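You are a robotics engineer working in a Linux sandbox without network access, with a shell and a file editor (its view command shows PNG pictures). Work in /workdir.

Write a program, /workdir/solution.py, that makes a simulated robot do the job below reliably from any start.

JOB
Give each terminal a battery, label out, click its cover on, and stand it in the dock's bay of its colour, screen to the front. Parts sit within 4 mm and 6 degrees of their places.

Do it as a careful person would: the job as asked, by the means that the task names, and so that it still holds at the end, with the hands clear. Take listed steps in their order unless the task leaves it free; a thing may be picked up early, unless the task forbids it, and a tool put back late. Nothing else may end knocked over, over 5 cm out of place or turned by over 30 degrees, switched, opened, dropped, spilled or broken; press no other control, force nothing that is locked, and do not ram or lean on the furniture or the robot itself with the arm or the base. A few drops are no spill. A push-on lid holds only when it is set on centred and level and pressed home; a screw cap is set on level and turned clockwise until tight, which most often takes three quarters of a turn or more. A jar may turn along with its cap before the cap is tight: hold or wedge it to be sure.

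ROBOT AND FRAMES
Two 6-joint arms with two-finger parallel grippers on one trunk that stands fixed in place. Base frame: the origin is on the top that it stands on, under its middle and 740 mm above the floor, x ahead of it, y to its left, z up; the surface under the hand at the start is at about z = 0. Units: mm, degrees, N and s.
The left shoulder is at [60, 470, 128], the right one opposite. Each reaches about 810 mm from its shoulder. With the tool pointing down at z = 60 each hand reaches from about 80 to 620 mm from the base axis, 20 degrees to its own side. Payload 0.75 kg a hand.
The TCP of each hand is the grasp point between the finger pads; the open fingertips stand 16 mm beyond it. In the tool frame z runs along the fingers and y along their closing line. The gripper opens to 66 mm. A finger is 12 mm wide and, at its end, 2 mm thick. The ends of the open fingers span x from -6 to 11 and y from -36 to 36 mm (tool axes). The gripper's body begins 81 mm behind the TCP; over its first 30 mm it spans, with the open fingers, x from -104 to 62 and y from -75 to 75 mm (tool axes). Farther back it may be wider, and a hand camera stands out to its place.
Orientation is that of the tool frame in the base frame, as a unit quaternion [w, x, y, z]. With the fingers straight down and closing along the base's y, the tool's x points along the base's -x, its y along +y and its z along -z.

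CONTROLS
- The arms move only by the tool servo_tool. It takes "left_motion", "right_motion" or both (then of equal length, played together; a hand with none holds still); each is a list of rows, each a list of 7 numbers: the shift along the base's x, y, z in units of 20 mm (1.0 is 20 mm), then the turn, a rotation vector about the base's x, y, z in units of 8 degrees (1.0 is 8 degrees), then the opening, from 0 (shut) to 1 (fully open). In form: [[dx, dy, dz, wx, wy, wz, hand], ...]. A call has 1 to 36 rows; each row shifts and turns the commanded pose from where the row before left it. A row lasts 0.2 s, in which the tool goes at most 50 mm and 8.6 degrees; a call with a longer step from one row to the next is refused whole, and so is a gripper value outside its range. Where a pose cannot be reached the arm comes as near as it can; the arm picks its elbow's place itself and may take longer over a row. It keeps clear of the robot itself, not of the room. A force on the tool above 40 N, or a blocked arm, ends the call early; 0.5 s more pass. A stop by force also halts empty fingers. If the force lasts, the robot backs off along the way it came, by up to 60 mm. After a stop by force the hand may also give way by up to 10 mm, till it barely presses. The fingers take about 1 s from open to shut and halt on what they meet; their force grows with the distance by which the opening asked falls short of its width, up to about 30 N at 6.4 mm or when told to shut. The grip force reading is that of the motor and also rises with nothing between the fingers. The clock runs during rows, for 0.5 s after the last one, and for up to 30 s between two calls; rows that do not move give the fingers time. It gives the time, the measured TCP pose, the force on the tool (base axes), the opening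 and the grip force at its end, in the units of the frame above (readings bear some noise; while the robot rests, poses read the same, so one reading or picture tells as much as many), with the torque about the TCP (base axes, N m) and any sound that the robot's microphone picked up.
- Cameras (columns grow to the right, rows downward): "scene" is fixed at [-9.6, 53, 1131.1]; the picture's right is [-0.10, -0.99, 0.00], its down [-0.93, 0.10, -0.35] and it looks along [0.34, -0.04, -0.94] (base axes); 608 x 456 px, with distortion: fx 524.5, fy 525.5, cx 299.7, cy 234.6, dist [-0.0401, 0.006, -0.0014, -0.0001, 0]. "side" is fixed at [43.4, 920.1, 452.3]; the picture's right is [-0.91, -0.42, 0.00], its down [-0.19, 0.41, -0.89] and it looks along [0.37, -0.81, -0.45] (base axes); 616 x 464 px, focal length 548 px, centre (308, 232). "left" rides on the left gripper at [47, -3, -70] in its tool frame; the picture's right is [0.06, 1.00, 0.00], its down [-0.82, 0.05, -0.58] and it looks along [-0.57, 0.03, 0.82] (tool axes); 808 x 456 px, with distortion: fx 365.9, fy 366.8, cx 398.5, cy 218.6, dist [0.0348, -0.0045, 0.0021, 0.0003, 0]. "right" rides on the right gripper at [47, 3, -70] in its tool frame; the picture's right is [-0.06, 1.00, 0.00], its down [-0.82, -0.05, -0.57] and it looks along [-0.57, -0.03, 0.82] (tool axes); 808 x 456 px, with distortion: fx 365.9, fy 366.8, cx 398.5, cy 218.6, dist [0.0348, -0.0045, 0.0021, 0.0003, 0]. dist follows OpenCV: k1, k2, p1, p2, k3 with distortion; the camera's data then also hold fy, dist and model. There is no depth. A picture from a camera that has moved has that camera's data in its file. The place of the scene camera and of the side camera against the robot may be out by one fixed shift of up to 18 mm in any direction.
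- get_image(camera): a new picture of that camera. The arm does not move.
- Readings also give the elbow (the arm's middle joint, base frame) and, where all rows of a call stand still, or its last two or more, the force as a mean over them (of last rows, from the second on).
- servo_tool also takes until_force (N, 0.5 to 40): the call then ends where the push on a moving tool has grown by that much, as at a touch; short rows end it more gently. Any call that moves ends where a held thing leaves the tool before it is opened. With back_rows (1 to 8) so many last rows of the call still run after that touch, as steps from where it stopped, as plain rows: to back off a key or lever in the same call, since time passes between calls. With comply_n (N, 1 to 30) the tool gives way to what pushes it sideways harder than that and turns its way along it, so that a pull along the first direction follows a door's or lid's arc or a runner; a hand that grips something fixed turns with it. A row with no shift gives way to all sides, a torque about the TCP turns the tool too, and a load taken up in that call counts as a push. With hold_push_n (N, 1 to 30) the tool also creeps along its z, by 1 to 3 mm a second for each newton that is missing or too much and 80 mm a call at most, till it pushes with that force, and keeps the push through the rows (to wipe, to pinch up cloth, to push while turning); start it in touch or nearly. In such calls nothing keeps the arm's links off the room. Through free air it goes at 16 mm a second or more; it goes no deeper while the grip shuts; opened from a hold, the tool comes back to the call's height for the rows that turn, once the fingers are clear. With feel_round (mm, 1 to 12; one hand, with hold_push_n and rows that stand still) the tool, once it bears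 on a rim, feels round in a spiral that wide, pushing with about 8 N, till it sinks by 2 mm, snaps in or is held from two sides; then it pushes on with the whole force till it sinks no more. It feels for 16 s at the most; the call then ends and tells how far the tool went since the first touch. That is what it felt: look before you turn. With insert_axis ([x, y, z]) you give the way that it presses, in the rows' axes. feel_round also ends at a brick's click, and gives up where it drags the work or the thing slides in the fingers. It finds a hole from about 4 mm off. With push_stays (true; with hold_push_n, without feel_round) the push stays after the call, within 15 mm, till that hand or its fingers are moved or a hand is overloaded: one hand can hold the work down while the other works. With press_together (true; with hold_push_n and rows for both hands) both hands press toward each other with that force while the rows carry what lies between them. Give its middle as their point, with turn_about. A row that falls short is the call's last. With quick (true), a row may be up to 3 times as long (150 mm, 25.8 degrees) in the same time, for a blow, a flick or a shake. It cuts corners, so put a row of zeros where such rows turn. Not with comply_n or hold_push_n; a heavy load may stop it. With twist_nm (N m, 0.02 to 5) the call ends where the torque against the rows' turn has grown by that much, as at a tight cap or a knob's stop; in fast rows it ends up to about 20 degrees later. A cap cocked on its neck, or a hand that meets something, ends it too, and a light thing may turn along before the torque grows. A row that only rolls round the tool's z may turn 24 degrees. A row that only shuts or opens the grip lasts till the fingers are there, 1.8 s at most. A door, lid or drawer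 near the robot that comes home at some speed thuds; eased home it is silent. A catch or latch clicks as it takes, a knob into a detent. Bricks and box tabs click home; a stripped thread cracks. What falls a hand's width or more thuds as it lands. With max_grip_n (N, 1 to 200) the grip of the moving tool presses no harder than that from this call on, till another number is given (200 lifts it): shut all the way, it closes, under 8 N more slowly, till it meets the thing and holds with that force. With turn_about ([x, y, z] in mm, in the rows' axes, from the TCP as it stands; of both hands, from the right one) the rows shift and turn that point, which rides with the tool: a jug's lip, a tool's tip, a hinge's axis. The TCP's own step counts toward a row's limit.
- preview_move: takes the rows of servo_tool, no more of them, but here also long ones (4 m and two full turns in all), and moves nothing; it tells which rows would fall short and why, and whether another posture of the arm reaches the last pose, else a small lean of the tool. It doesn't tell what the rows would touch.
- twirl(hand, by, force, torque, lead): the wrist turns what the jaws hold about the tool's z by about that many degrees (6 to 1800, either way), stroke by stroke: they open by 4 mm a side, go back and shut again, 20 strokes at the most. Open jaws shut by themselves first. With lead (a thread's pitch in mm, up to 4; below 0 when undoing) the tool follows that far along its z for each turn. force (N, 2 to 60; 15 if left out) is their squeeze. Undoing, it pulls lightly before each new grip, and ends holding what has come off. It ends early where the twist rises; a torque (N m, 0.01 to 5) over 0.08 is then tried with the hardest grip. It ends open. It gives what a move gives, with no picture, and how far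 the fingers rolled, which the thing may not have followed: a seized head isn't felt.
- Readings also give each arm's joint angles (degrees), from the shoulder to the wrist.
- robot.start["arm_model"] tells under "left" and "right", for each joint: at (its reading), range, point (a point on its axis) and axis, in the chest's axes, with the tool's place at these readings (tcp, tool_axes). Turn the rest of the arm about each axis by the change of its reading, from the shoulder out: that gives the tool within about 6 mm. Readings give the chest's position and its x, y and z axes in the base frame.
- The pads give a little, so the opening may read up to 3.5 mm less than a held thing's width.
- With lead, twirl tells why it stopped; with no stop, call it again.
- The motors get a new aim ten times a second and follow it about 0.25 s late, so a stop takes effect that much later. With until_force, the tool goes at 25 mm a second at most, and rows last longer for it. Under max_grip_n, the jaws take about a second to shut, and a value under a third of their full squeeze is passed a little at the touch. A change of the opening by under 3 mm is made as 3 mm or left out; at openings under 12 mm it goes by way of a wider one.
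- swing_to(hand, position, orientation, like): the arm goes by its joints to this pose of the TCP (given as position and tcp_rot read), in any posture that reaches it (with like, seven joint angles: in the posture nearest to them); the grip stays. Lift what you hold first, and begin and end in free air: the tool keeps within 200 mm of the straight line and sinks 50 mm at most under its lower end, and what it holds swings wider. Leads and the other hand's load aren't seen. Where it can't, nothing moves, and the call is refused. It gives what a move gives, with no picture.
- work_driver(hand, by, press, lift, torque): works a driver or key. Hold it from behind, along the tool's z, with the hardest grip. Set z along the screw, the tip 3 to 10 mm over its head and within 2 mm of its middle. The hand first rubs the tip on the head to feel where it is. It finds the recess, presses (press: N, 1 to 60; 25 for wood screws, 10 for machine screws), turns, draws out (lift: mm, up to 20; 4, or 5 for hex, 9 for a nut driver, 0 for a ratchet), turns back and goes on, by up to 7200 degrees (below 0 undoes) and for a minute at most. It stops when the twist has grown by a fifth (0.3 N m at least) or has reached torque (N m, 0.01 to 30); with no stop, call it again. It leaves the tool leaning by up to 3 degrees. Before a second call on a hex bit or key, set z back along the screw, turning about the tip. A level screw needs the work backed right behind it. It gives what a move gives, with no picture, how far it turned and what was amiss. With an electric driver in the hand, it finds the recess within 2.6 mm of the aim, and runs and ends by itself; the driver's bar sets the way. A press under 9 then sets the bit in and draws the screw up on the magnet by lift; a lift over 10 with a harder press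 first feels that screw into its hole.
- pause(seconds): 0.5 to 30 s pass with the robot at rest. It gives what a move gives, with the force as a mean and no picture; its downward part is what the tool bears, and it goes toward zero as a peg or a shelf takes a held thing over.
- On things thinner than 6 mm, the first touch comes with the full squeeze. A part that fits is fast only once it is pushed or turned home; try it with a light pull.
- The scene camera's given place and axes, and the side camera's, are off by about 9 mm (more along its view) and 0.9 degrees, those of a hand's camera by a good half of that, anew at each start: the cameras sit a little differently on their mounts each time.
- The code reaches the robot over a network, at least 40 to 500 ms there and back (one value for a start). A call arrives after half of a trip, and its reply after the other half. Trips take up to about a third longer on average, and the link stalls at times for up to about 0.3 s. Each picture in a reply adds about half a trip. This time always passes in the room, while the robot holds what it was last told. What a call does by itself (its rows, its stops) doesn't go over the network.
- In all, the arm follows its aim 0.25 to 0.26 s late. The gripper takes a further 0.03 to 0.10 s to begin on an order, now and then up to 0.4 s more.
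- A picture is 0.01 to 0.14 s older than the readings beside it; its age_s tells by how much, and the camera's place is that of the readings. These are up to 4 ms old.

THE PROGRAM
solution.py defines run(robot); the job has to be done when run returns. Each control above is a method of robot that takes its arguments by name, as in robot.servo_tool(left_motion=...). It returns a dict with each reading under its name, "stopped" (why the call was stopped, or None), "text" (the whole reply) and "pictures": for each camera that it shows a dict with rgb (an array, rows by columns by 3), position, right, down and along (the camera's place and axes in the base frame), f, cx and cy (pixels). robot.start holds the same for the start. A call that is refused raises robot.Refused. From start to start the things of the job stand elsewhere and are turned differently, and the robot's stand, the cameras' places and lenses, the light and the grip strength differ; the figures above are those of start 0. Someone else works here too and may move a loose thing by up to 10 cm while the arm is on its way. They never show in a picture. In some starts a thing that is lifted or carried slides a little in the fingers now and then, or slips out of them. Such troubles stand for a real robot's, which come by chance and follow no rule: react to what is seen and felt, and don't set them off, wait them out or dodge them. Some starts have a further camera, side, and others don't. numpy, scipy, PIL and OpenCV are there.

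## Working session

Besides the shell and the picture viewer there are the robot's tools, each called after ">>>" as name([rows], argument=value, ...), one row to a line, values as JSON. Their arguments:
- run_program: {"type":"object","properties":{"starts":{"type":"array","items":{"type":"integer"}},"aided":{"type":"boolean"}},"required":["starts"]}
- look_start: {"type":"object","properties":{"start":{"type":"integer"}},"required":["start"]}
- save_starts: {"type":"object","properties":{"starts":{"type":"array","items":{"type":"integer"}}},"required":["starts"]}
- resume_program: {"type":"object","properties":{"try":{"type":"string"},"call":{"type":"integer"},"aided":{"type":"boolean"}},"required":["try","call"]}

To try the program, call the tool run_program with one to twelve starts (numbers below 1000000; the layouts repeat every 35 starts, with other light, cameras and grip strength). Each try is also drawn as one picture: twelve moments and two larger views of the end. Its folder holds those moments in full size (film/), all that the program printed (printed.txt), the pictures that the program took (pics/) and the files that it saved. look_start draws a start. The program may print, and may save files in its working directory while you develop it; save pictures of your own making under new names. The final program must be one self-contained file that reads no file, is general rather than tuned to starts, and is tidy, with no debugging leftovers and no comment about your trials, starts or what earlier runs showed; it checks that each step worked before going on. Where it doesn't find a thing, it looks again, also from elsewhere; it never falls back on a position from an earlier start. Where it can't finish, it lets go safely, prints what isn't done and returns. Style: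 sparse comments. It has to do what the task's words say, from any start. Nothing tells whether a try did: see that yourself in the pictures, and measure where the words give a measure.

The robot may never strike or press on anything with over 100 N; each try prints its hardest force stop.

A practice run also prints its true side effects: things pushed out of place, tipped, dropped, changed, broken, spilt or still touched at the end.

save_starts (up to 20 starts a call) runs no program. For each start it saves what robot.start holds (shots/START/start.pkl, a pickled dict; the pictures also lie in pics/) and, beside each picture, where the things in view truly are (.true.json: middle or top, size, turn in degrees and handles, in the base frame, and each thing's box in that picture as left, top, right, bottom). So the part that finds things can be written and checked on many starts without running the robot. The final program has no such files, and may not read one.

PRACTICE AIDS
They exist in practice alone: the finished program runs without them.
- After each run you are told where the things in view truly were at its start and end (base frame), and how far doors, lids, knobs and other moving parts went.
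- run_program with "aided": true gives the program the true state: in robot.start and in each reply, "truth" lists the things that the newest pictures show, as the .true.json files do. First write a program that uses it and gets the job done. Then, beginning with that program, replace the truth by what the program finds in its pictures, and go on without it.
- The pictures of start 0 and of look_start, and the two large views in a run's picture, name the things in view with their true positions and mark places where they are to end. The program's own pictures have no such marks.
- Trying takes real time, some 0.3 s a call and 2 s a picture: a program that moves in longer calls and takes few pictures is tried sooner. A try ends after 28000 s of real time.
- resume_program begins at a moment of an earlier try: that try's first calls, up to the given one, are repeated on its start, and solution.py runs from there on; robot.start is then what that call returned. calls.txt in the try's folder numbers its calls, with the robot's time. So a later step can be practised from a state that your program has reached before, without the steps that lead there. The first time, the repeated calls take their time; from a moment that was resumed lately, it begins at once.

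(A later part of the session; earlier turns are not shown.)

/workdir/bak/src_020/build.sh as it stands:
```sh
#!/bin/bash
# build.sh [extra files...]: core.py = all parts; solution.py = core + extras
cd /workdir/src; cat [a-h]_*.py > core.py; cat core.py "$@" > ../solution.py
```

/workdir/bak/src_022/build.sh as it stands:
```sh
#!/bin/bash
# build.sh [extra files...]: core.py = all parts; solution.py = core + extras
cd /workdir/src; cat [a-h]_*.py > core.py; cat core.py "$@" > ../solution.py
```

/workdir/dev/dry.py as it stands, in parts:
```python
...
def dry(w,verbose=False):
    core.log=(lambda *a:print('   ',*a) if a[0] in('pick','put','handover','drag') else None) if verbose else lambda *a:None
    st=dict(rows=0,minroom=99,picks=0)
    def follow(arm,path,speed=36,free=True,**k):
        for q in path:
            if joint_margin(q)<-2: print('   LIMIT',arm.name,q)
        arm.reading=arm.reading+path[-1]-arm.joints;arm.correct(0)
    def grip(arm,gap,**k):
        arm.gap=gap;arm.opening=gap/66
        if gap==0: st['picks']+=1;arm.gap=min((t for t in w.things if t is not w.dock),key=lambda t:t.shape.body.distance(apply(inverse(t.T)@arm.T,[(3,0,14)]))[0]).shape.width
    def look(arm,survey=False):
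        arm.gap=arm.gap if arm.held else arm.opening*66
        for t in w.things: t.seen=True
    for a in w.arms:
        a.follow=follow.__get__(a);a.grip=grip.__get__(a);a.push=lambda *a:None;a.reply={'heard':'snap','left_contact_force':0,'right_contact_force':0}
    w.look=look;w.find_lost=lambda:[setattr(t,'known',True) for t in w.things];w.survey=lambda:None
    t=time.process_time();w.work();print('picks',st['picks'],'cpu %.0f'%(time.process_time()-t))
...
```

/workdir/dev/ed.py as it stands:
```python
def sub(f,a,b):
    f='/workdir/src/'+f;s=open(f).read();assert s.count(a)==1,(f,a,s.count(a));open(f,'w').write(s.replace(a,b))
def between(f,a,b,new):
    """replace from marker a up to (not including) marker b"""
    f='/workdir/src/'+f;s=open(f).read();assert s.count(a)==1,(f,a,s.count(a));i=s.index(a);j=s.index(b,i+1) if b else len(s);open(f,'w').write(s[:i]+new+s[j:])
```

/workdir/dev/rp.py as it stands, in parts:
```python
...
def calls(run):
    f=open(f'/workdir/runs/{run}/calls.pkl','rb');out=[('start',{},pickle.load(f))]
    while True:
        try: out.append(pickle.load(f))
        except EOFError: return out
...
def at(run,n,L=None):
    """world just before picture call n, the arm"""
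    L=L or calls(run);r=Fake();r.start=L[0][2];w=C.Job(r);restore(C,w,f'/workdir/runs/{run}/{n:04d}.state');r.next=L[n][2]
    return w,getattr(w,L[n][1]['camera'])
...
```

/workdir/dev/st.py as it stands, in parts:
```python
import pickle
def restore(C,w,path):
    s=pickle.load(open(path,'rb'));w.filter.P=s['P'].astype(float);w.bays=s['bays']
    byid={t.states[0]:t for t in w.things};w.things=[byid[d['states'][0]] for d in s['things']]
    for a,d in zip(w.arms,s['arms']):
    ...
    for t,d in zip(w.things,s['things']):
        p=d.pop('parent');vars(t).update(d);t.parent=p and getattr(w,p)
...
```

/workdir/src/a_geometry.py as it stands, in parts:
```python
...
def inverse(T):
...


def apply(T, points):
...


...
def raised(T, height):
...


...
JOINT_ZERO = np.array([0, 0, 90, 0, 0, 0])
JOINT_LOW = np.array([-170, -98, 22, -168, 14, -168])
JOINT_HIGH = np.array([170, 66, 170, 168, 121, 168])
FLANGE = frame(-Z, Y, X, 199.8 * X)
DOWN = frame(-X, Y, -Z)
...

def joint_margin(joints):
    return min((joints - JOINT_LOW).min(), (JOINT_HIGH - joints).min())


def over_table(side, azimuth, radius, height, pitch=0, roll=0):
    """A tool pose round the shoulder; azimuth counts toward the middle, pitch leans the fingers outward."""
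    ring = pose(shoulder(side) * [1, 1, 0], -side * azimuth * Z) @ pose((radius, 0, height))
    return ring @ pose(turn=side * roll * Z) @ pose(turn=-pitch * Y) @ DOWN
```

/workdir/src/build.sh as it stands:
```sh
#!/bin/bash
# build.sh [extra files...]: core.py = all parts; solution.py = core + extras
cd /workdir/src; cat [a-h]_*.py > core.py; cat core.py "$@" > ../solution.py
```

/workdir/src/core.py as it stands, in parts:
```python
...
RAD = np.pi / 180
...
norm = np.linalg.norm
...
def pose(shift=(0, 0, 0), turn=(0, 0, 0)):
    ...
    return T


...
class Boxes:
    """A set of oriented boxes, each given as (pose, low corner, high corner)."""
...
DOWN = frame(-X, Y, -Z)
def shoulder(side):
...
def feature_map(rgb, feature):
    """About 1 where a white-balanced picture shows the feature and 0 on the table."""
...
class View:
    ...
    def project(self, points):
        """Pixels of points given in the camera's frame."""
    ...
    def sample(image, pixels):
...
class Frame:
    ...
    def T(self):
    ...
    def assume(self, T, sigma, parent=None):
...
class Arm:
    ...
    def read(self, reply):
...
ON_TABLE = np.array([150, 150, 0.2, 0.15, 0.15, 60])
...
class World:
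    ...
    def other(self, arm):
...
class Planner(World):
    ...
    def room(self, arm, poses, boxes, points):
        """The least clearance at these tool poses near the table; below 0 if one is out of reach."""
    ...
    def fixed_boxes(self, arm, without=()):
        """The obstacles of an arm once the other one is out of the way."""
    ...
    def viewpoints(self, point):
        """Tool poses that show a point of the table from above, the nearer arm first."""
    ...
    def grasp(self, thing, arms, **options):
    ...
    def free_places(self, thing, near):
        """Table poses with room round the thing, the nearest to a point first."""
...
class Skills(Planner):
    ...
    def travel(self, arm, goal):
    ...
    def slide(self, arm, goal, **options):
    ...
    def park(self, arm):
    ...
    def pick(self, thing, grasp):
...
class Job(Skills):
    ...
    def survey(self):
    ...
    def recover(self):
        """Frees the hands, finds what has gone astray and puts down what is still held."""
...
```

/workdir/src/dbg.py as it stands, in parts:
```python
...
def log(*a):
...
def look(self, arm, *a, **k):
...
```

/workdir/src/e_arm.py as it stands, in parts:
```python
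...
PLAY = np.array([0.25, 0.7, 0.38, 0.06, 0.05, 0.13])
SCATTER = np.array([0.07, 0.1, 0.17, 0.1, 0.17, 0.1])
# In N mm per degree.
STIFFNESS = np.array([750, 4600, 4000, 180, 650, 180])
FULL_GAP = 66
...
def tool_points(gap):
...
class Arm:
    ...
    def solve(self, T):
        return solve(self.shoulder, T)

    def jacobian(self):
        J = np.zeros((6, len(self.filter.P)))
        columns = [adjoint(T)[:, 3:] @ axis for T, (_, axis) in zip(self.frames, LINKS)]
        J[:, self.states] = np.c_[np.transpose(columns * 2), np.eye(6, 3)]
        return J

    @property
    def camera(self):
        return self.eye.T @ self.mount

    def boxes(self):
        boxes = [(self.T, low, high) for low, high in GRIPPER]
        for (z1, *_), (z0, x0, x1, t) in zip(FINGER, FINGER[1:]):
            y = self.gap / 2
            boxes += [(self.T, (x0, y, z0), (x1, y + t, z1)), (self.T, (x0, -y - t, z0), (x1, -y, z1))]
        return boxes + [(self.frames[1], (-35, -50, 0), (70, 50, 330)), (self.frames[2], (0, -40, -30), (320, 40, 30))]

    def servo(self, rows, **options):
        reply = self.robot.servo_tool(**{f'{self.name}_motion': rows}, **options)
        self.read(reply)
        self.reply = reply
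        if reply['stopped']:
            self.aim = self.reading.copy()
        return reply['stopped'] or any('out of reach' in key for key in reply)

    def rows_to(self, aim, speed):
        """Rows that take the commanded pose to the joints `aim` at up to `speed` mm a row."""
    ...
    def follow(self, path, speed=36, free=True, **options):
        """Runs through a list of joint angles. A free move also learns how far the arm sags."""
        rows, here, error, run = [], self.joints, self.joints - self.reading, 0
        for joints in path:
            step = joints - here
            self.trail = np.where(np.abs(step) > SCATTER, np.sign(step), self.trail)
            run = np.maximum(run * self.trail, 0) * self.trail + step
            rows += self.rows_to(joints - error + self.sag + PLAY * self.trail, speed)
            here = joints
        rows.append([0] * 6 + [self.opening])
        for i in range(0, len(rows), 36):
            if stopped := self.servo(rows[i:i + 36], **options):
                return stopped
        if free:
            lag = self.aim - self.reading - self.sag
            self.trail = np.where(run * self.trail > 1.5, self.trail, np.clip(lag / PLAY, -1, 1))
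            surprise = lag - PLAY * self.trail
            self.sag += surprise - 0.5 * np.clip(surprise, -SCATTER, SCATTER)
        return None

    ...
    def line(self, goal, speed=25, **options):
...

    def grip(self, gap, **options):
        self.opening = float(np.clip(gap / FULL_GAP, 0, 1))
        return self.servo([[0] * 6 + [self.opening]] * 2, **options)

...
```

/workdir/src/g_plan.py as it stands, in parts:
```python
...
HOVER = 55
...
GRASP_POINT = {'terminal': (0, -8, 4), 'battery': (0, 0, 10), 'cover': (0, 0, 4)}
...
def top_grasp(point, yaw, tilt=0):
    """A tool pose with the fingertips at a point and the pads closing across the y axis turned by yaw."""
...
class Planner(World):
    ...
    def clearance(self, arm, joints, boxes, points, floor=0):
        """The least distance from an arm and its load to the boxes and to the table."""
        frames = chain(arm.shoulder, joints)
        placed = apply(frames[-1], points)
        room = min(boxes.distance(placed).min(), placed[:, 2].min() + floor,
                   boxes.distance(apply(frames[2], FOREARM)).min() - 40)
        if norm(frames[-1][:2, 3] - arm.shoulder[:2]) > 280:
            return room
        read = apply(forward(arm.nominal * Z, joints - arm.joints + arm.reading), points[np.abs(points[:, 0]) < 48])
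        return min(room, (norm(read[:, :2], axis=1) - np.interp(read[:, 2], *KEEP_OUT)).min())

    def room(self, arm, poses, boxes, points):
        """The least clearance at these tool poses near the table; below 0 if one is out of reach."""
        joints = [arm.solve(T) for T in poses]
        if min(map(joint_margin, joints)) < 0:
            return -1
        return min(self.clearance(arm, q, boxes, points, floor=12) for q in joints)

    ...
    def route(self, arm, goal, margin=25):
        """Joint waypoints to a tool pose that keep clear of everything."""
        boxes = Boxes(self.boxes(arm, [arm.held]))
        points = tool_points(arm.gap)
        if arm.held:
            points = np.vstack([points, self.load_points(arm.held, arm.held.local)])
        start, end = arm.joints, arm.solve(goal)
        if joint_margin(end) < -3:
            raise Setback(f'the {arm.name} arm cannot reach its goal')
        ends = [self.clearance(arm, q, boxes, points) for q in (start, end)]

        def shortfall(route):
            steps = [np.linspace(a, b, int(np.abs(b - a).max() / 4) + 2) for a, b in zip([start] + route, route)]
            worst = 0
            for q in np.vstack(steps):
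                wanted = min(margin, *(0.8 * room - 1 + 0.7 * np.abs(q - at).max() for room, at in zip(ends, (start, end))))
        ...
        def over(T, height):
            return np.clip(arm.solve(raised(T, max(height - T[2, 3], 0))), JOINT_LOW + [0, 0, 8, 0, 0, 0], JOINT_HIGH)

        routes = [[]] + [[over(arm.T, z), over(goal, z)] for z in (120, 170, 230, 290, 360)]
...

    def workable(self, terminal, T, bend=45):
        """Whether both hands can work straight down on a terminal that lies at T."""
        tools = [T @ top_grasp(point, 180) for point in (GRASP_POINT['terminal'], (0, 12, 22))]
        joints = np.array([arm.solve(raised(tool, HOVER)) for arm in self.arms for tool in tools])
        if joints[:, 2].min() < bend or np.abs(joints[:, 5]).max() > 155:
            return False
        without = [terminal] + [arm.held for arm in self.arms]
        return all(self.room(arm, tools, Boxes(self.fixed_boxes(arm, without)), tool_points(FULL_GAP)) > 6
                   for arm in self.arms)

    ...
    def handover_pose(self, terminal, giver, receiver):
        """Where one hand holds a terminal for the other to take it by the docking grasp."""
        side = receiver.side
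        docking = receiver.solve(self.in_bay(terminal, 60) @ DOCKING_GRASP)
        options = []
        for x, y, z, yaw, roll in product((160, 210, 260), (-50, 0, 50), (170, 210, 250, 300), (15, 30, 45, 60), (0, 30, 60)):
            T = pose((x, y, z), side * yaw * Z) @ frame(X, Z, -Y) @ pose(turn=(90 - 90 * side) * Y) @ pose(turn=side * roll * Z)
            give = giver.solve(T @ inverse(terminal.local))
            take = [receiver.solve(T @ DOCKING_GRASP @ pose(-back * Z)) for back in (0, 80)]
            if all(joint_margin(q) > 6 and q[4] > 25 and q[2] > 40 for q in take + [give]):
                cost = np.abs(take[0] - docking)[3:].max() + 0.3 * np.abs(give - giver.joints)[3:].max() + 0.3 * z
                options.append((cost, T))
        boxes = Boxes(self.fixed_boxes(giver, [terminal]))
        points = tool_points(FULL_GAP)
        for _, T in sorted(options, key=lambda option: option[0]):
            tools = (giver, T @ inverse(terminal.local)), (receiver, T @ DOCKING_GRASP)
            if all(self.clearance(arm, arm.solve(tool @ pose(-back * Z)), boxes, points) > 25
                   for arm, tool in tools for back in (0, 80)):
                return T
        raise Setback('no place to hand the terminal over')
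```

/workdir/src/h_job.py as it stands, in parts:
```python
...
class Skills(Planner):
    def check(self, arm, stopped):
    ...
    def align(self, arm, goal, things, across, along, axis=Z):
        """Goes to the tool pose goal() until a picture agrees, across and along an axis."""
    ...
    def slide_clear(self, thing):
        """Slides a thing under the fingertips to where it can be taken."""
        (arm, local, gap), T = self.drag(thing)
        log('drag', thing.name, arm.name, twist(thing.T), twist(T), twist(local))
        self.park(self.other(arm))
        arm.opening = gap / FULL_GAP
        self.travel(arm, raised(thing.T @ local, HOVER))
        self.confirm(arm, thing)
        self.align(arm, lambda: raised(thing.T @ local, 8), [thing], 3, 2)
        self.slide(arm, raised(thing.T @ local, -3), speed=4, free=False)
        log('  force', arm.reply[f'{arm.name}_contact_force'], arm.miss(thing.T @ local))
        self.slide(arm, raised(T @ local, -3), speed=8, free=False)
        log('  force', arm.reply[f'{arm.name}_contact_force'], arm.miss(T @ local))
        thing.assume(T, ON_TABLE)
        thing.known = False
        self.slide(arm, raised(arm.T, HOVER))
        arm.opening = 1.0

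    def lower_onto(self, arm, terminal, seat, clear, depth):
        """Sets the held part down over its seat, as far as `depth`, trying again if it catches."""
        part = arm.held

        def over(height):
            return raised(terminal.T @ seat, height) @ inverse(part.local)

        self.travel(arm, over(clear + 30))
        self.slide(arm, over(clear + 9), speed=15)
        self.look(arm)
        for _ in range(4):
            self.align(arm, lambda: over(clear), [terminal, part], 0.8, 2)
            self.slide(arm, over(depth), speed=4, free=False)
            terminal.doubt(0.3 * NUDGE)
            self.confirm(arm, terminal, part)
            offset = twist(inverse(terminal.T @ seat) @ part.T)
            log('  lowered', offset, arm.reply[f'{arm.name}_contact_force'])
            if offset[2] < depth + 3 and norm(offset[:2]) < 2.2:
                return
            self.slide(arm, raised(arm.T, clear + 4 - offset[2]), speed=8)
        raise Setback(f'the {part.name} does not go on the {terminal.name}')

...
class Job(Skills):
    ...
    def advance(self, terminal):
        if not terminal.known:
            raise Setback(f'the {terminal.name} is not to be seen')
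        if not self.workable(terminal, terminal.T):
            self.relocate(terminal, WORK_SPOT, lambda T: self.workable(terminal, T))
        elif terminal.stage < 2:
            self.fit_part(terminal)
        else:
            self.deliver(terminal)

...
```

```bash
cd /workdir; for r in 022_start36 022_start43; do grep -A3 handover runs/$r/log.txt | grep look | awk '{printf "%s ", $1}'; echo; done; ./py - <<'E'
from rp import *
import re
ims=[]
for run in ('022_start36','022_start43'):
    L=calls(run);lg=open(f'/workdir/runs/{run}/log.txt').read().split('\n')
    ns=[int(lg[i+1].split()[0]) for i,l in enumerate(lg) if 'handover' in l]
    for n in ns[:3] if run.endswith('36') else ns[3:]:
        ims.append(list(L[n][2]['pictures'].values())[0]['rgb'][...,::-1])
cv2.imwrite('/workdir/tmp/m.png',np.vstack([np.hstack(ims[:2]),np.hstack(ims[2:4])]))
E
```

```text
105 107 239 241 355 357 491 493 
108 110 219 221 342 344 461 463 
```

View /workdir/tmp/m.png

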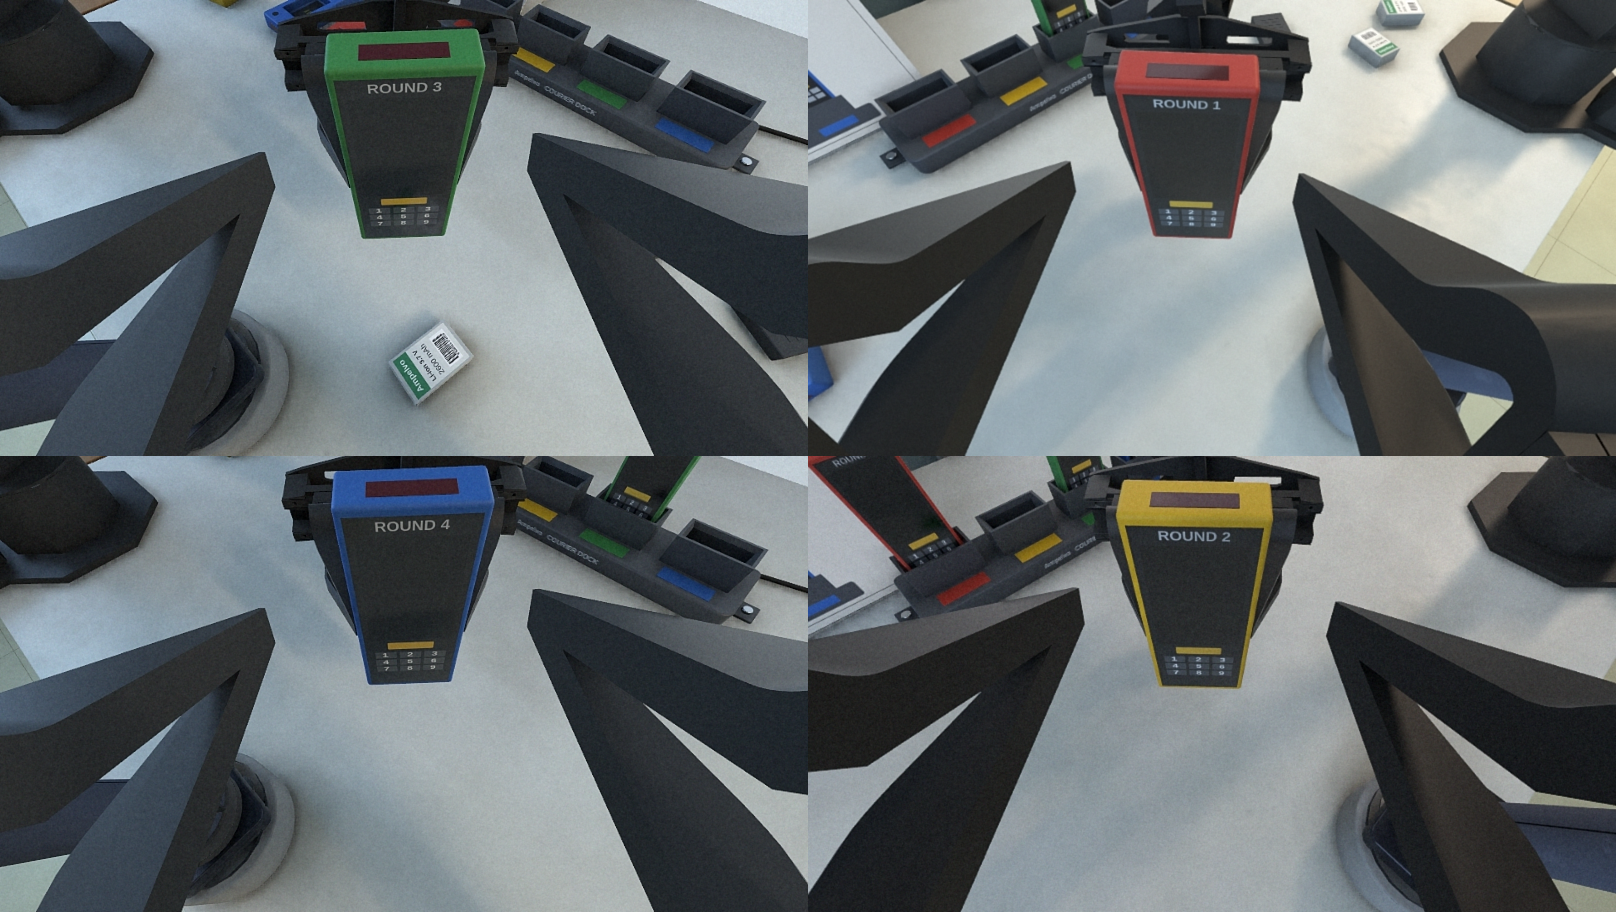

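```bash
cd /workdir; cat > tmp/e.py <<'E'
from ed import *
between('a_geometry.py',"JOINT_LOW =","FLANGE =","""JOINT_LOW = np.array([-171, -100, 18, -171, 12, -171])
JOINT_HIGH = np.array([171, 66, 173, 171, 123, 171])
""")
between('a_geometry.py',"def joint_margin","def over_table","")
sub('e_arm.py',"    def jacobian(self):\n        J = np.zeros((6, len(self.filter.P)))\n        columns","""    @property
    def offset(self):
        return self.joints - self.reading

    def margin(self, joints):
        return min((joints - self.offset - JOINT_LOW).min(), (JOINT_HIGH + self.offset - joints).min())

    def jacobian(self):
        J = np.zeros((6, len(self.filter.P)))
        columns""")
sub('e_arm.py',"        return reply['stopped'] or any('out of reach' in key for key in reply)\n","        return reply['stopped']\n")
sub('e_arm.py',"rows, here, error, run = [], self.joints, self.joints - self.reading, 0","rows, here, run = [], self.joints, 0")
sub('e_arm.py',"joints - error + self.sag","joints - self.offset + self.sag")
sub('e_arm.py',"""        if free:
            lag = self.aim - self.reading - self.sag
""","""        lag = self.aim - self.reading - self.sag
        if any('out of reach' in key for key in self.reply) and np.abs(lag).max() > 1.5:
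            return 'out of reach'
        if free:
""")
sub('e_arm.py',"""            self.sag += surprise - 0.5 * np.clip(surprise, -SCATTER, SCATTER)
""","""            log('    sag', self.name, self.sag, surprise)
            self.sag = np.clip(self.sag + surprise - 0.5 * np.clip(surprise, -SCATTER, SCATTER), -MOST_SAG, MOST_SAG)
""")
sub('e_arm.py',"# In N mm per degree.","MOST_SAG = 3\n# In N mm per degree.")
sub('e_arm.py',"    def grip(self, gap",'''    def wipe(self, goal, force):
        """Goes to a pose while the fingertips bear on what lies just under them, and lifts off."""
        step = self.solve(goal) - self.joints
        rows = [[0] * 6 + [self.opening]] * 5 + self.rows_to(self.aim + step, 6)
        stopped = self.servo(rows, hold_push_n=force) or self.servo([[0, 0, 1, 0, 0, 0, self.opening]] * 3)
        if not stopped:
            self.trail = np.sign(self.joints - self.solve(goal))
            self.aim = self.reading + self.sag + PLAY * self.trail
        return stopped

    def grip(self, gap''')
sub('g_plan.py',"min(map(joint_margin, joints)) < 0","min(map(arm.margin, joints)) < 0")
sub('g_plan.py',"if joint_margin(end) < -3:","if arm.margin(end) < -2:")
sub('g_plan.py',"joints - arm.joints + arm.reading","joints - arm.offset")
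sub('g_plan.py',"""            return np.clip(arm.solve(raised(T, max(height - T[2, 3], 0))), JOINT_LOW + [0, 0, 8, 0, 0, 0], JOINT_HIGH)
""","""            joints = arm.solve(raised(T, max(height - T[2, 3], 0)))
            return np.clip(joints, JOINT_LOW + arm.offset + [0, 0, 12, 0, 0, 0], JOINT_HIGH + arm.offset)
""")
sub('g_plan.py',"""            if all(joint_margin(q) > 6 and q[4] > 25 and q[2] > 40 for q in take + [give]):""",
"""            if min(giver.margin(give), *map(receiver.margin, take)) > 5 and all(q[4] > 25 and q[2] > 40 for q in take + [give]):""")
between('g_plan.py',"    def workable(","        without = [terminal]",'''    def workable(self, terminal, T, spare=0):
        """Whether both hands can work straight down on a terminal that lies at T."""
        tools = [T @ top_grasp(point, 180) for point in (GRASP_POINT['terminal'], (0, 12, 22))]
        for arm, tool in product(self.arms, tools):
            joints = arm.solve(raised(tool, HOVER))
            if joints[2] < 42 + spare or arm.margin(joints) < 4 + spare:
                return False
''')
sub('g_plan.py',"tool_points(FULL_GAP)) > 6\n","tool_points(FULL_GAP)) > 4 + spare\n")
sub('h_job.py',"lambda T: self.workable(terminal, T))","lambda T: self.workable(terminal, T, spare=5))")
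between('h_job.py',"        self.align(arm, lambda: raised(thing.T @ local, 8)","    def lower_onto",'''        self.align(arm, lambda: raised(thing.T @ local, 5), [thing], 3, 2)
        thing.assume(T, ON_TABLE)
        thing.known = False
        self.check(arm, arm.wipe(raised(T @ local, 5), 5))
        arm.opening = 1.0

''')
E
./py tmp/e.py; sed -i 's/joint_margin(q)/arm.margin(q)/; s/a.push=lambda \*a:None/a.push=a.wipe=lambda *a:None/' dev/dry.py; src/build.sh dbg.py; ./py dev/dry.py 022_start39 022_start69 022_start22; ./py - <<'E'
from rp import *
ims=[]
for run,n in (('022_start36',107),('022_start36',241),('022_start43',463),('022_start43',342+2)):
    w,arm=at(run,n);v=w.look(arm);t=[t for t in w.terminals if t.parent][0]
    xs=np.arange(-35,35,.2);ys=np.arange(75,-75,-.2);g=np.stack(np.broadcast_arrays(xs[None],ys[:,None],0*xs[None]),-1)
    im=np.clip(v.sample(v.rgb,v.project(C.apply(C.inverse(arm.camera)@t.T,g)))*1.5,0,255).astype(np.uint8)[...,::-1].copy()
    for y in range(-70,71,10): cv2.putText(im,f'-{y}',(0,int((75-y)*5)+4),0,.4,(255,255,255))
    for x in range(-30,31,10): cv2.line(im,(int((x+35)*5),380),(int((x+35)*5),390),(255,255,255))
    ims.append(im)
    f=C.feature_map(v.sample(v.rgb,v.project(C.apply(C.inverse(arm.camera)@t.T,g))),'yellow')>.5;f[:,:75]=0;f[:,-75:]=0;f[:300]=0;f[650:]=0;i,j=np.nonzero(f);print(np.percentile(xs[j],[1,99]),np.percentile(ys[i],[1,99]))
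cv2.imwrite('/workdir/tmp/m.png',np.hstack(ims))
E
```

```text
022_start39 +.....+.+++++ [437.7  35.1  -0.1]
[3, 3, 3, 3]
picks 20 cpu 18
022_start69 +.....++...++ [442.9 -61.1  -0.2]
[3, 3, 3, 3]
picks 20 cpu 14
022_start22 +....++..+.++ [345.6 -62.7   0.2]
[3, 3, 3, 3]
picks 20 cpu 33
[-12.4  12.4] [-24.4 -16.4]
[-12.4  12.2] [-24.2 -16.6]
[-12.6  12.4] [-24.4 -16. ]
[-12.6  12.4] [-25.  -16.4]
```

View /workdir/tmp/m.png

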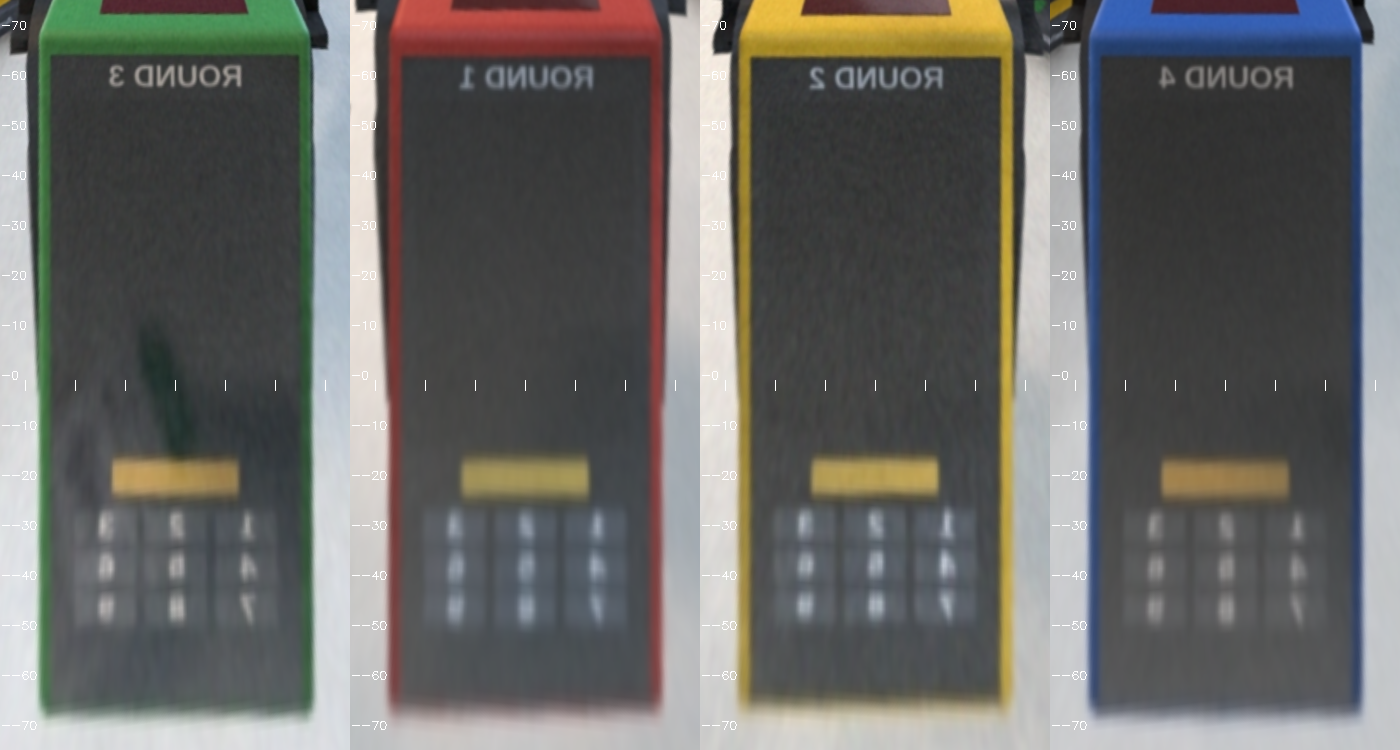

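```bash
cd /workdir; cat > src/x_drop.py <<'E'
def main(robot):
    w=Job(robot);w.survey()
    B=[t for t in w.things if t.kind=='battery'];Cv=[t for t in w.things if t.kind=='cover'];Tm=w.terminals
    spots=[]
    for thing,pitch,roll in ((B[0],130,0),(Cv[0],130,0),(B[1],90,90),(Cv[1],115,0),(B[2],115,0),(Tm[2],130,0),(Tm[0],90,90)):
      try:
        g=w.grasp(thing,w.arms[::-1] if thing.kind!='terminal' else w.arms);arm=g.arm
        w.pick(thing,g)
        for P in w.free_places(thing,np.array([260,0])):
            x,y=P[:2,3]-arm.shoulder[:2]
            if any(norm(P[:2,3]-s)<95 for s in spots) or np.hypot(x,y)<400: continue
            T=pose(P[:3,3]+(260 if pitch>100 else 110)*Z,np.arctan2(y,x)/RAD*Z)@pose(turn=-pitch*Y)@DOWN@pose(turn=roll*Z)
            if arm.margin(arm.solve(T))>0 and w.room(arm,[T],Boxes(w.fixed_boxes(arm,[thing])),tool_points(66))>15: break
        else:
            log('no pose');w.recover();continue
        w.travel(arm,T);spots.append(P[:2,3]);log('drop',thing.name,P[:2,3])
        arm.grip(66);arm.held=None;thing.assume(P,ON_TABLE);thing.known=False
        w.park(arm)
      except Setback as e: log(e)
    for s in spots:
        for arm,T in w.viewpoints(np.r_[s,0])[:3:2]:
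            w.park(w.other(arm));w.travel(arm,T);w.look(arm);log('view',s)
        w.travel(arm,pose((0,0,-150))@T);w.look(arm);log('view',s)
E
src/build.sh dbg.py x_drop.py
```

```text
(no output)
```

>>> run_program(starts=[43,41])

```text
start 43: the program ran to its end; ended at 238 s after 172 calls; force stops 0; side effects: none; picture: runs/023_start43/film.png
truly, at the start (base frame, mm): red terminal middle [330.0, 238.0, 11.0], turned 91.0 degrees; battery pack middle [190.0, 138.0, 9.0], turned 48.0 degrees; yellow terminal middle [415.0, 447.0, 11.0], turned -67.0 degrees; battery pack middle [256.0, -347.0, 9.0], turned -175.0 degrees; green terminal middle [365.0, 55.0, 11.0], turned 45.0 degrees; battery pack middle [322.0, -137.0, 9.0], turned -95.0 degrees; blue terminal middle [400.0, 332.0, 11.0], turned -96.0 degrees; battery pack middle [540.0, -293.0, 9.0], turned -79.0 degrees; battery cover middle [406.0, -85.0, 6.0], turned -11.0 degrees; battery cover middle [411.0, -230.0, 6.0], turned -108.0 degrees; battery cover middle [290.0, -256.0, 6.0], turned -93.0 degrees; battery cover middle [375.0, -365.0, 6.0], turned -43.0 degrees; terminal leaflet middle [629.0, 354.0, 133.0], turned -89.0 degrees
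truly, at the end (base frame, mm): red terminal middle [337.0, 235.0, 11.0], turned 90.0 degrees; battery pack middle [198.0, 132.0, 9.0], turned 90.0 degrees; yellow terminal middle [415.0, 447.0, 11.0], turned -67.0 degrees; battery pack middle [257.0, -328.0, 9.0], turned 90.0 degrees; green terminal middle [378.0, 55.0, 11.0], turned 0.0 degrees; battery pack middle [320.0, -146.0, 9.0], turned 90.0 degrees; blue terminal middle [400.0, 332.0, 11.0], turned -96.0 degrees; battery pack middle [540.0, -293.0, 9.0], turned -79.0 degrees; battery cover middle [379.0, -66.0, 6.0], turned -89.0 degrees; battery cover middle [418.0, -246.0, 6.0], turned -90.0 degrees; battery cover middle [290.0, -256.0, 6.0], turned -93.0 degrees; battery cover middle [375.0, -365.0, 6.0], turned -43.0 degrees; terminal leaflet middle [629.0, 354.0, 133.0], turned -89.0 degrees
calls 172 wall 513 cpu 39

start 41: the program ran to its end; ended at 108 s after 63 calls; force stops 0; side effects: none; picture: runs/023_start41/film.png
truly, at the start (base frame, mm): red terminal middle [288.0, 245.0, 11.0], turned 90.0 degrees; battery pack middle [425.0, -59.0, 9.0], turned -6.0 degrees; yellow terminal middle [280.0, 443.0, 11.0], turned 63.0 degrees; battery pack middle [221.0, -377.0, 9.0], turned 114.0 degrees; green terminal middle [277.0, 102.0, 11.0], turned 115.0 degrees; battery pack middle [312.0, -68.0, 9.0], turned 150.0 degrees; blue terminal middle [310.0, 334.0, 11.0], turned 86.0 degrees; battery pack middle [177.0, -127.0, 9.0], turned -136.0 degrees; battery cover middle [359.0, -183.0, 6.0], turned -112.0 degrees; battery cover middle [420.0, -257.0, 6.0], turned -87.0 degrees; battery cover middle [302.0, -277.0, 6.0], turned 140.0 degrees; battery cover middle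 [514.0, -435.0, 6.0], turned -36.0 degrees; terminal leaflet middle [626.0, 330.0, 133.0], turned -89.0 degrees
truly, at the end (base frame, mm): red terminal middle [288.0, 245.0, 11.0], turned 90.0 degrees; battery pack middle [425.0, -59.0, 9.0], turned -6.0 degrees; yellow terminal middle [280.0, 443.0, 11.0], turned 63.0 degrees; battery pack middle [221.0, -377.0, 9.0], turned 114.0 degrees; green terminal middle [277.0, 102.0, 11.0], turned 115.0 degrees; battery pack middle [306.0, -67.0, 9.0], turned 90.0 degrees; blue terminal middle [310.0, 334.0, 11.0], turned 86.0 degrees; battery pack middle [177.0, -127.0, 9.0], turned -136.0 degrees; battery cover middle [369.0, -190.0, 6.0], turned -89.0 degrees; battery cover middle [420.0, -257.0, 6.0], turned -87.0 degrees; battery cover middle [302.0, -277.0, 6.0], turned 140.0 degrees; battery cover middle [514.0, -435.0, 6.0], turned -36.0 degrees; terminal leaflet middle [626.0, 330.0, 133.0], turned -89.0 degrees
AttributeError: 'NoneType' object has no attribute 'arm'
calls 63 wall 219 cpu 18
```

```bash
cd /workdir; cat > src/x_drop.py <<'E'
def main(robot):
    w=Job(robot);w.survey()
    B=[t for t in w.things if t.kind=='battery' and w.grasp(t,w.arms)];Cv=[t for t in w.things if t.kind=='cover' and w.grasp(t,w.arms)];Tm=w.terminals
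    spots=[]
    for thing,pitch,roll in ((B[0],135,0),(Cv[0],135,0),(B[1],90,90),(Cv[1],120,0),(B[2],120,0),(Tm[2],130,0),(Tm[0],90,90)):
      try:
        g=w.grasp(thing,w.arms[::-1] if thing.kind!='terminal' else w.arms);arm=g.arm
        w.pick(thing,g);bx=Boxes(w.fixed_boxes(arm,[thing]))
        def options():
          for P in w.free_places(thing,np.array([260,0])):
            if any(norm(P[:2,3]-s)<95 for s in spots) or abs(P[0,0])>.1 or P[1,0]<0: continue
            for z,h,r in product((110,150,200,260) if pitch<100 else (200,260),range(0,360,30),(0,180)):
              T=pose(P[:3,3]+z*Z,h*Z)@pose(turn=-pitch*Y)@DOWN@pose(turn=(roll+r)*Z)
              if arm.margin(arm.solve(T))>8 and w.room(arm,[T],bx,tool_points(66))>25 and arm.solve(T)[4]>30: yield P,T
        P,T=next(options())
        w.travel(arm,T);spots.append(P[:2,3]);log('drop',thing.name,T[:3,3])
        arm.grip(66);arm.held=None;thing.assume(P,ON_TABLE);thing.known=False
        w.slide(arm,arm.T@pose(-40*Z));w.park(arm)
      except (Setback,StopIteration) as e: log(repr(e));w.recover()
    for s in spots:
        for arm,T in w.viewpoints(np.r_[s,0])[:3:2]:
            w.park(w.other(arm));w.travel(arm,T);w.look(arm);log('view',s)
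        w.travel(arm,pose((0,0,-120))@T);w.look(arm);log('view',s)
E
src/build.sh dbg.py x_drop.py
```

```text
(no output)
```

>>> run_program(starts=[43,37])

```text
start 43: the program ran to its end; ended at 473 s after 236 calls; force stops 0; side effects: terminal battery was dropped, not set down; terminal battery was dropped, not set down; terminal green was dropped, not set down; picture: runs/024_start43/film.png
truly, at the start (base frame, mm): red terminal middle [330.0, 238.0, 11.0], turned 91.0 degrees; battery pack middle [190.0, 138.0, 9.0], turned 48.0 degrees; yellow terminal middle [415.0, 447.0, 11.0], turned -67.0 degrees; battery pack middle [256.0, -347.0, 9.0], turned -175.0 degrees; green terminal middle [365.0, 55.0, 11.0], turned 45.0 degrees; battery pack middle [322.0, -137.0, 9.0], turned -95.0 degrees; blue terminal middle [400.0, 332.0, 11.0], turned -96.0 degrees; battery pack middle [540.0, -293.0, 9.0], turned -79.0 degrees; battery cover middle [406.0, -85.0, 6.0], turned -11.0 degrees; battery cover middle [411.0, -230.0, 6.0], turned -108.0 degrees; battery cover middle [290.0, -256.0, 6.0], turned -93.0 degrees; battery cover middle [375.0, -365.0, 6.0], turned -43.0 degrees; terminal leaflet middle [629.0, 354.0, 133.0], turned -89.0 degrees
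truly, at the end (base frame, mm): red terminal middle [323.0, 269.0, 11.0], turned 103.0 degrees; battery pack middle [414.0, 134.0, 9.0], turned 131.0 degrees; yellow terminal middle [415.0, 447.0, 11.0], turned -67.0 degrees; battery pack middle [193.0, -120.0, 9.0], turned -70.0 degrees; green terminal middle [342.0, 165.0, 23.0], turned 162.0 degrees; battery pack middle [371.0, -73.0, 18.0], turned -24.0 degrees; blue terminal middle [401.0, 339.0, 11.0], turned -99.0 degrees; battery pack middle [540.0, -293.0, 9.0], turned -79.0 degrees; battery cover middle [336.0, 155.0, 6.0], turned 122.0 degrees; battery cover middle [242.0, -165.0, 6.0], turned 63.0 degrees; battery cover middle [290.0, -256.0, 6.0], turned -93.0 degrees; battery cover middle [375.0, -365.0, 6.0], turned -43.0 degrees; terminal leaflet middle [629.0, 354.0, 133.0], turned -89.0 degrees
calls 236 wall 691 cpu 50

start 37: the program ran to its end; ended at 439 s after 233 calls; force stops 0; side effects: terminal battery was dropped, not set down; terminal green was dropped, not set down; terminal battery was dropped, not set down; picture: runs/024_start37/film.png
truly, at the start (base frame, mm): red terminal middle [214.0, 277.0, 11.0], turned 88.0 degrees; battery pack middle [231.0, -19.0, 9.0], turned 27.0 degrees; yellow terminal middle [349.0, 515.0, 11.0], turned -78.0 degrees; battery pack middle [193.0, -183.0, 9.0], turned 67.0 degrees; green terminal middle [316.0, 168.0, 11.0], turned 116.0 degrees; battery pack middle [176.0, -315.0, 9.0], turned 38.0 degrees; blue terminal middle [365.0, 406.0, 11.0], turned 109.0 degrees; battery pack middle [313.0, -118.0, 9.0], turned 140.0 degrees; battery cover middle [336.0, 26.0, 6.0], turned 32.0 degrees; battery cover middle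 [340.0, -211.0, 6.0], turned -69.0 degrees; battery cover middle [438.0, -237.0, 6.0], turned -87.0 degrees; battery cover middle [379.0, -409.0, 6.0], turned -84.0 degrees; terminal leaflet middle [578.0, 380.0, 133.0], turned -87.0 degrees
truly, at the end (base frame, mm): red terminal middle [300.0, 269.0, 11.0], turned -4.0 degrees; battery pack middle [231.0, -19.0, 9.0], turned 27.0 degrees; yellow terminal middle [349.0, 515.0, 11.0], turned -78.0 degrees; battery pack middle [141.0, -249.0, 9.0], turned 73.0 degrees; green terminal middle [274.0, -212.0, 11.0], turned -167.0 degrees; battery pack middle [185.0, -42.0, 18.0], turned 66.0 degrees; blue terminal middle [365.0, 406.0, 11.0], turned 109.0 degrees; battery pack middle [361.0, 109.0, 18.0], turned 177.0 degrees; battery cover middle [318.0, 37.0, 6.0], turned 133.0 degrees; battery cover middle [341.0, -211.0, 6.0], turned -70.0 degrees; battery cover middle [114.0, -33.0, 6.0], turned 21.0 degrees; battery cover middle [379.0, -409.0, 6.0], turned -84.0 degrees; terminal leaflet middle [578.0, 380.0, 133.0], turned -87.0 degrees
calls 233 wall 657 cpu 41
```

```bash
cd /workdir; grep -h -e view -e drop runs/024_start43/log.txt | tr '\n' ';'; cat > tmp/raw.py <<'E'
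from rp import *
out,cols,sc=sys.argv[1],int(sys.argv[2]),float(sys.argv[3]);ims=[];cache={}
for a in sys.argv[4:]:
    if 'start' in a: run=a;L=calls(run);continue
    im=list(L[int(a)][2]['pictures'].values())[0]['rgb'][...,::-1].copy();im=cv2.resize(im,None,fx=sc,fy=sc);cv2.putText(im,a,(4,16),0,.6,(0,255,255));ims.append(im)
while len(ims)%cols: ims.append(ims[0]*0)
cv2.imwrite(out,np.vstack([np.hstack(ims[i:i+cols]) for i in range(0,len(ims),cols)]))
E
N=$(grep view runs/024_start43/log.txt | awk 'NR%3==0{print $1}' | head -4); M=$(grep view runs/024_start37/log.txt | awk 'NR%3==0{print $1}' | head -6| tail -4); ./py tmp/raw.py tmp/m.png 2 1 024_start43 $N 024_start37 $M
```

```text
39 drop battery [250. -10. 200.];55 drop cover [230.  90. 260.];68 drop battery [330. -70. 110.];82 drop cover [150. -10. 200.];97 drop battery [ 230. -110.  200.];114 drop green terminal [330.  50. 200.];194 view [250. -10.];197 view [250. -10.];199 view [250. -10.];201 view [230.  90.];204 view [230.  90.];206 view [230.  90.];208 view [330. -70.];211 view [330. -70.];213 view [330. -70.];216 view [150. -10.];219 view [150. -10.];221 view [150. -10.];224 view [ 230. -110.];227 view [ 230. -110.];229 view [ 230. -110.];231 view [330.  50.];234 view [330.  50.];236 view [330.  50.];
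```

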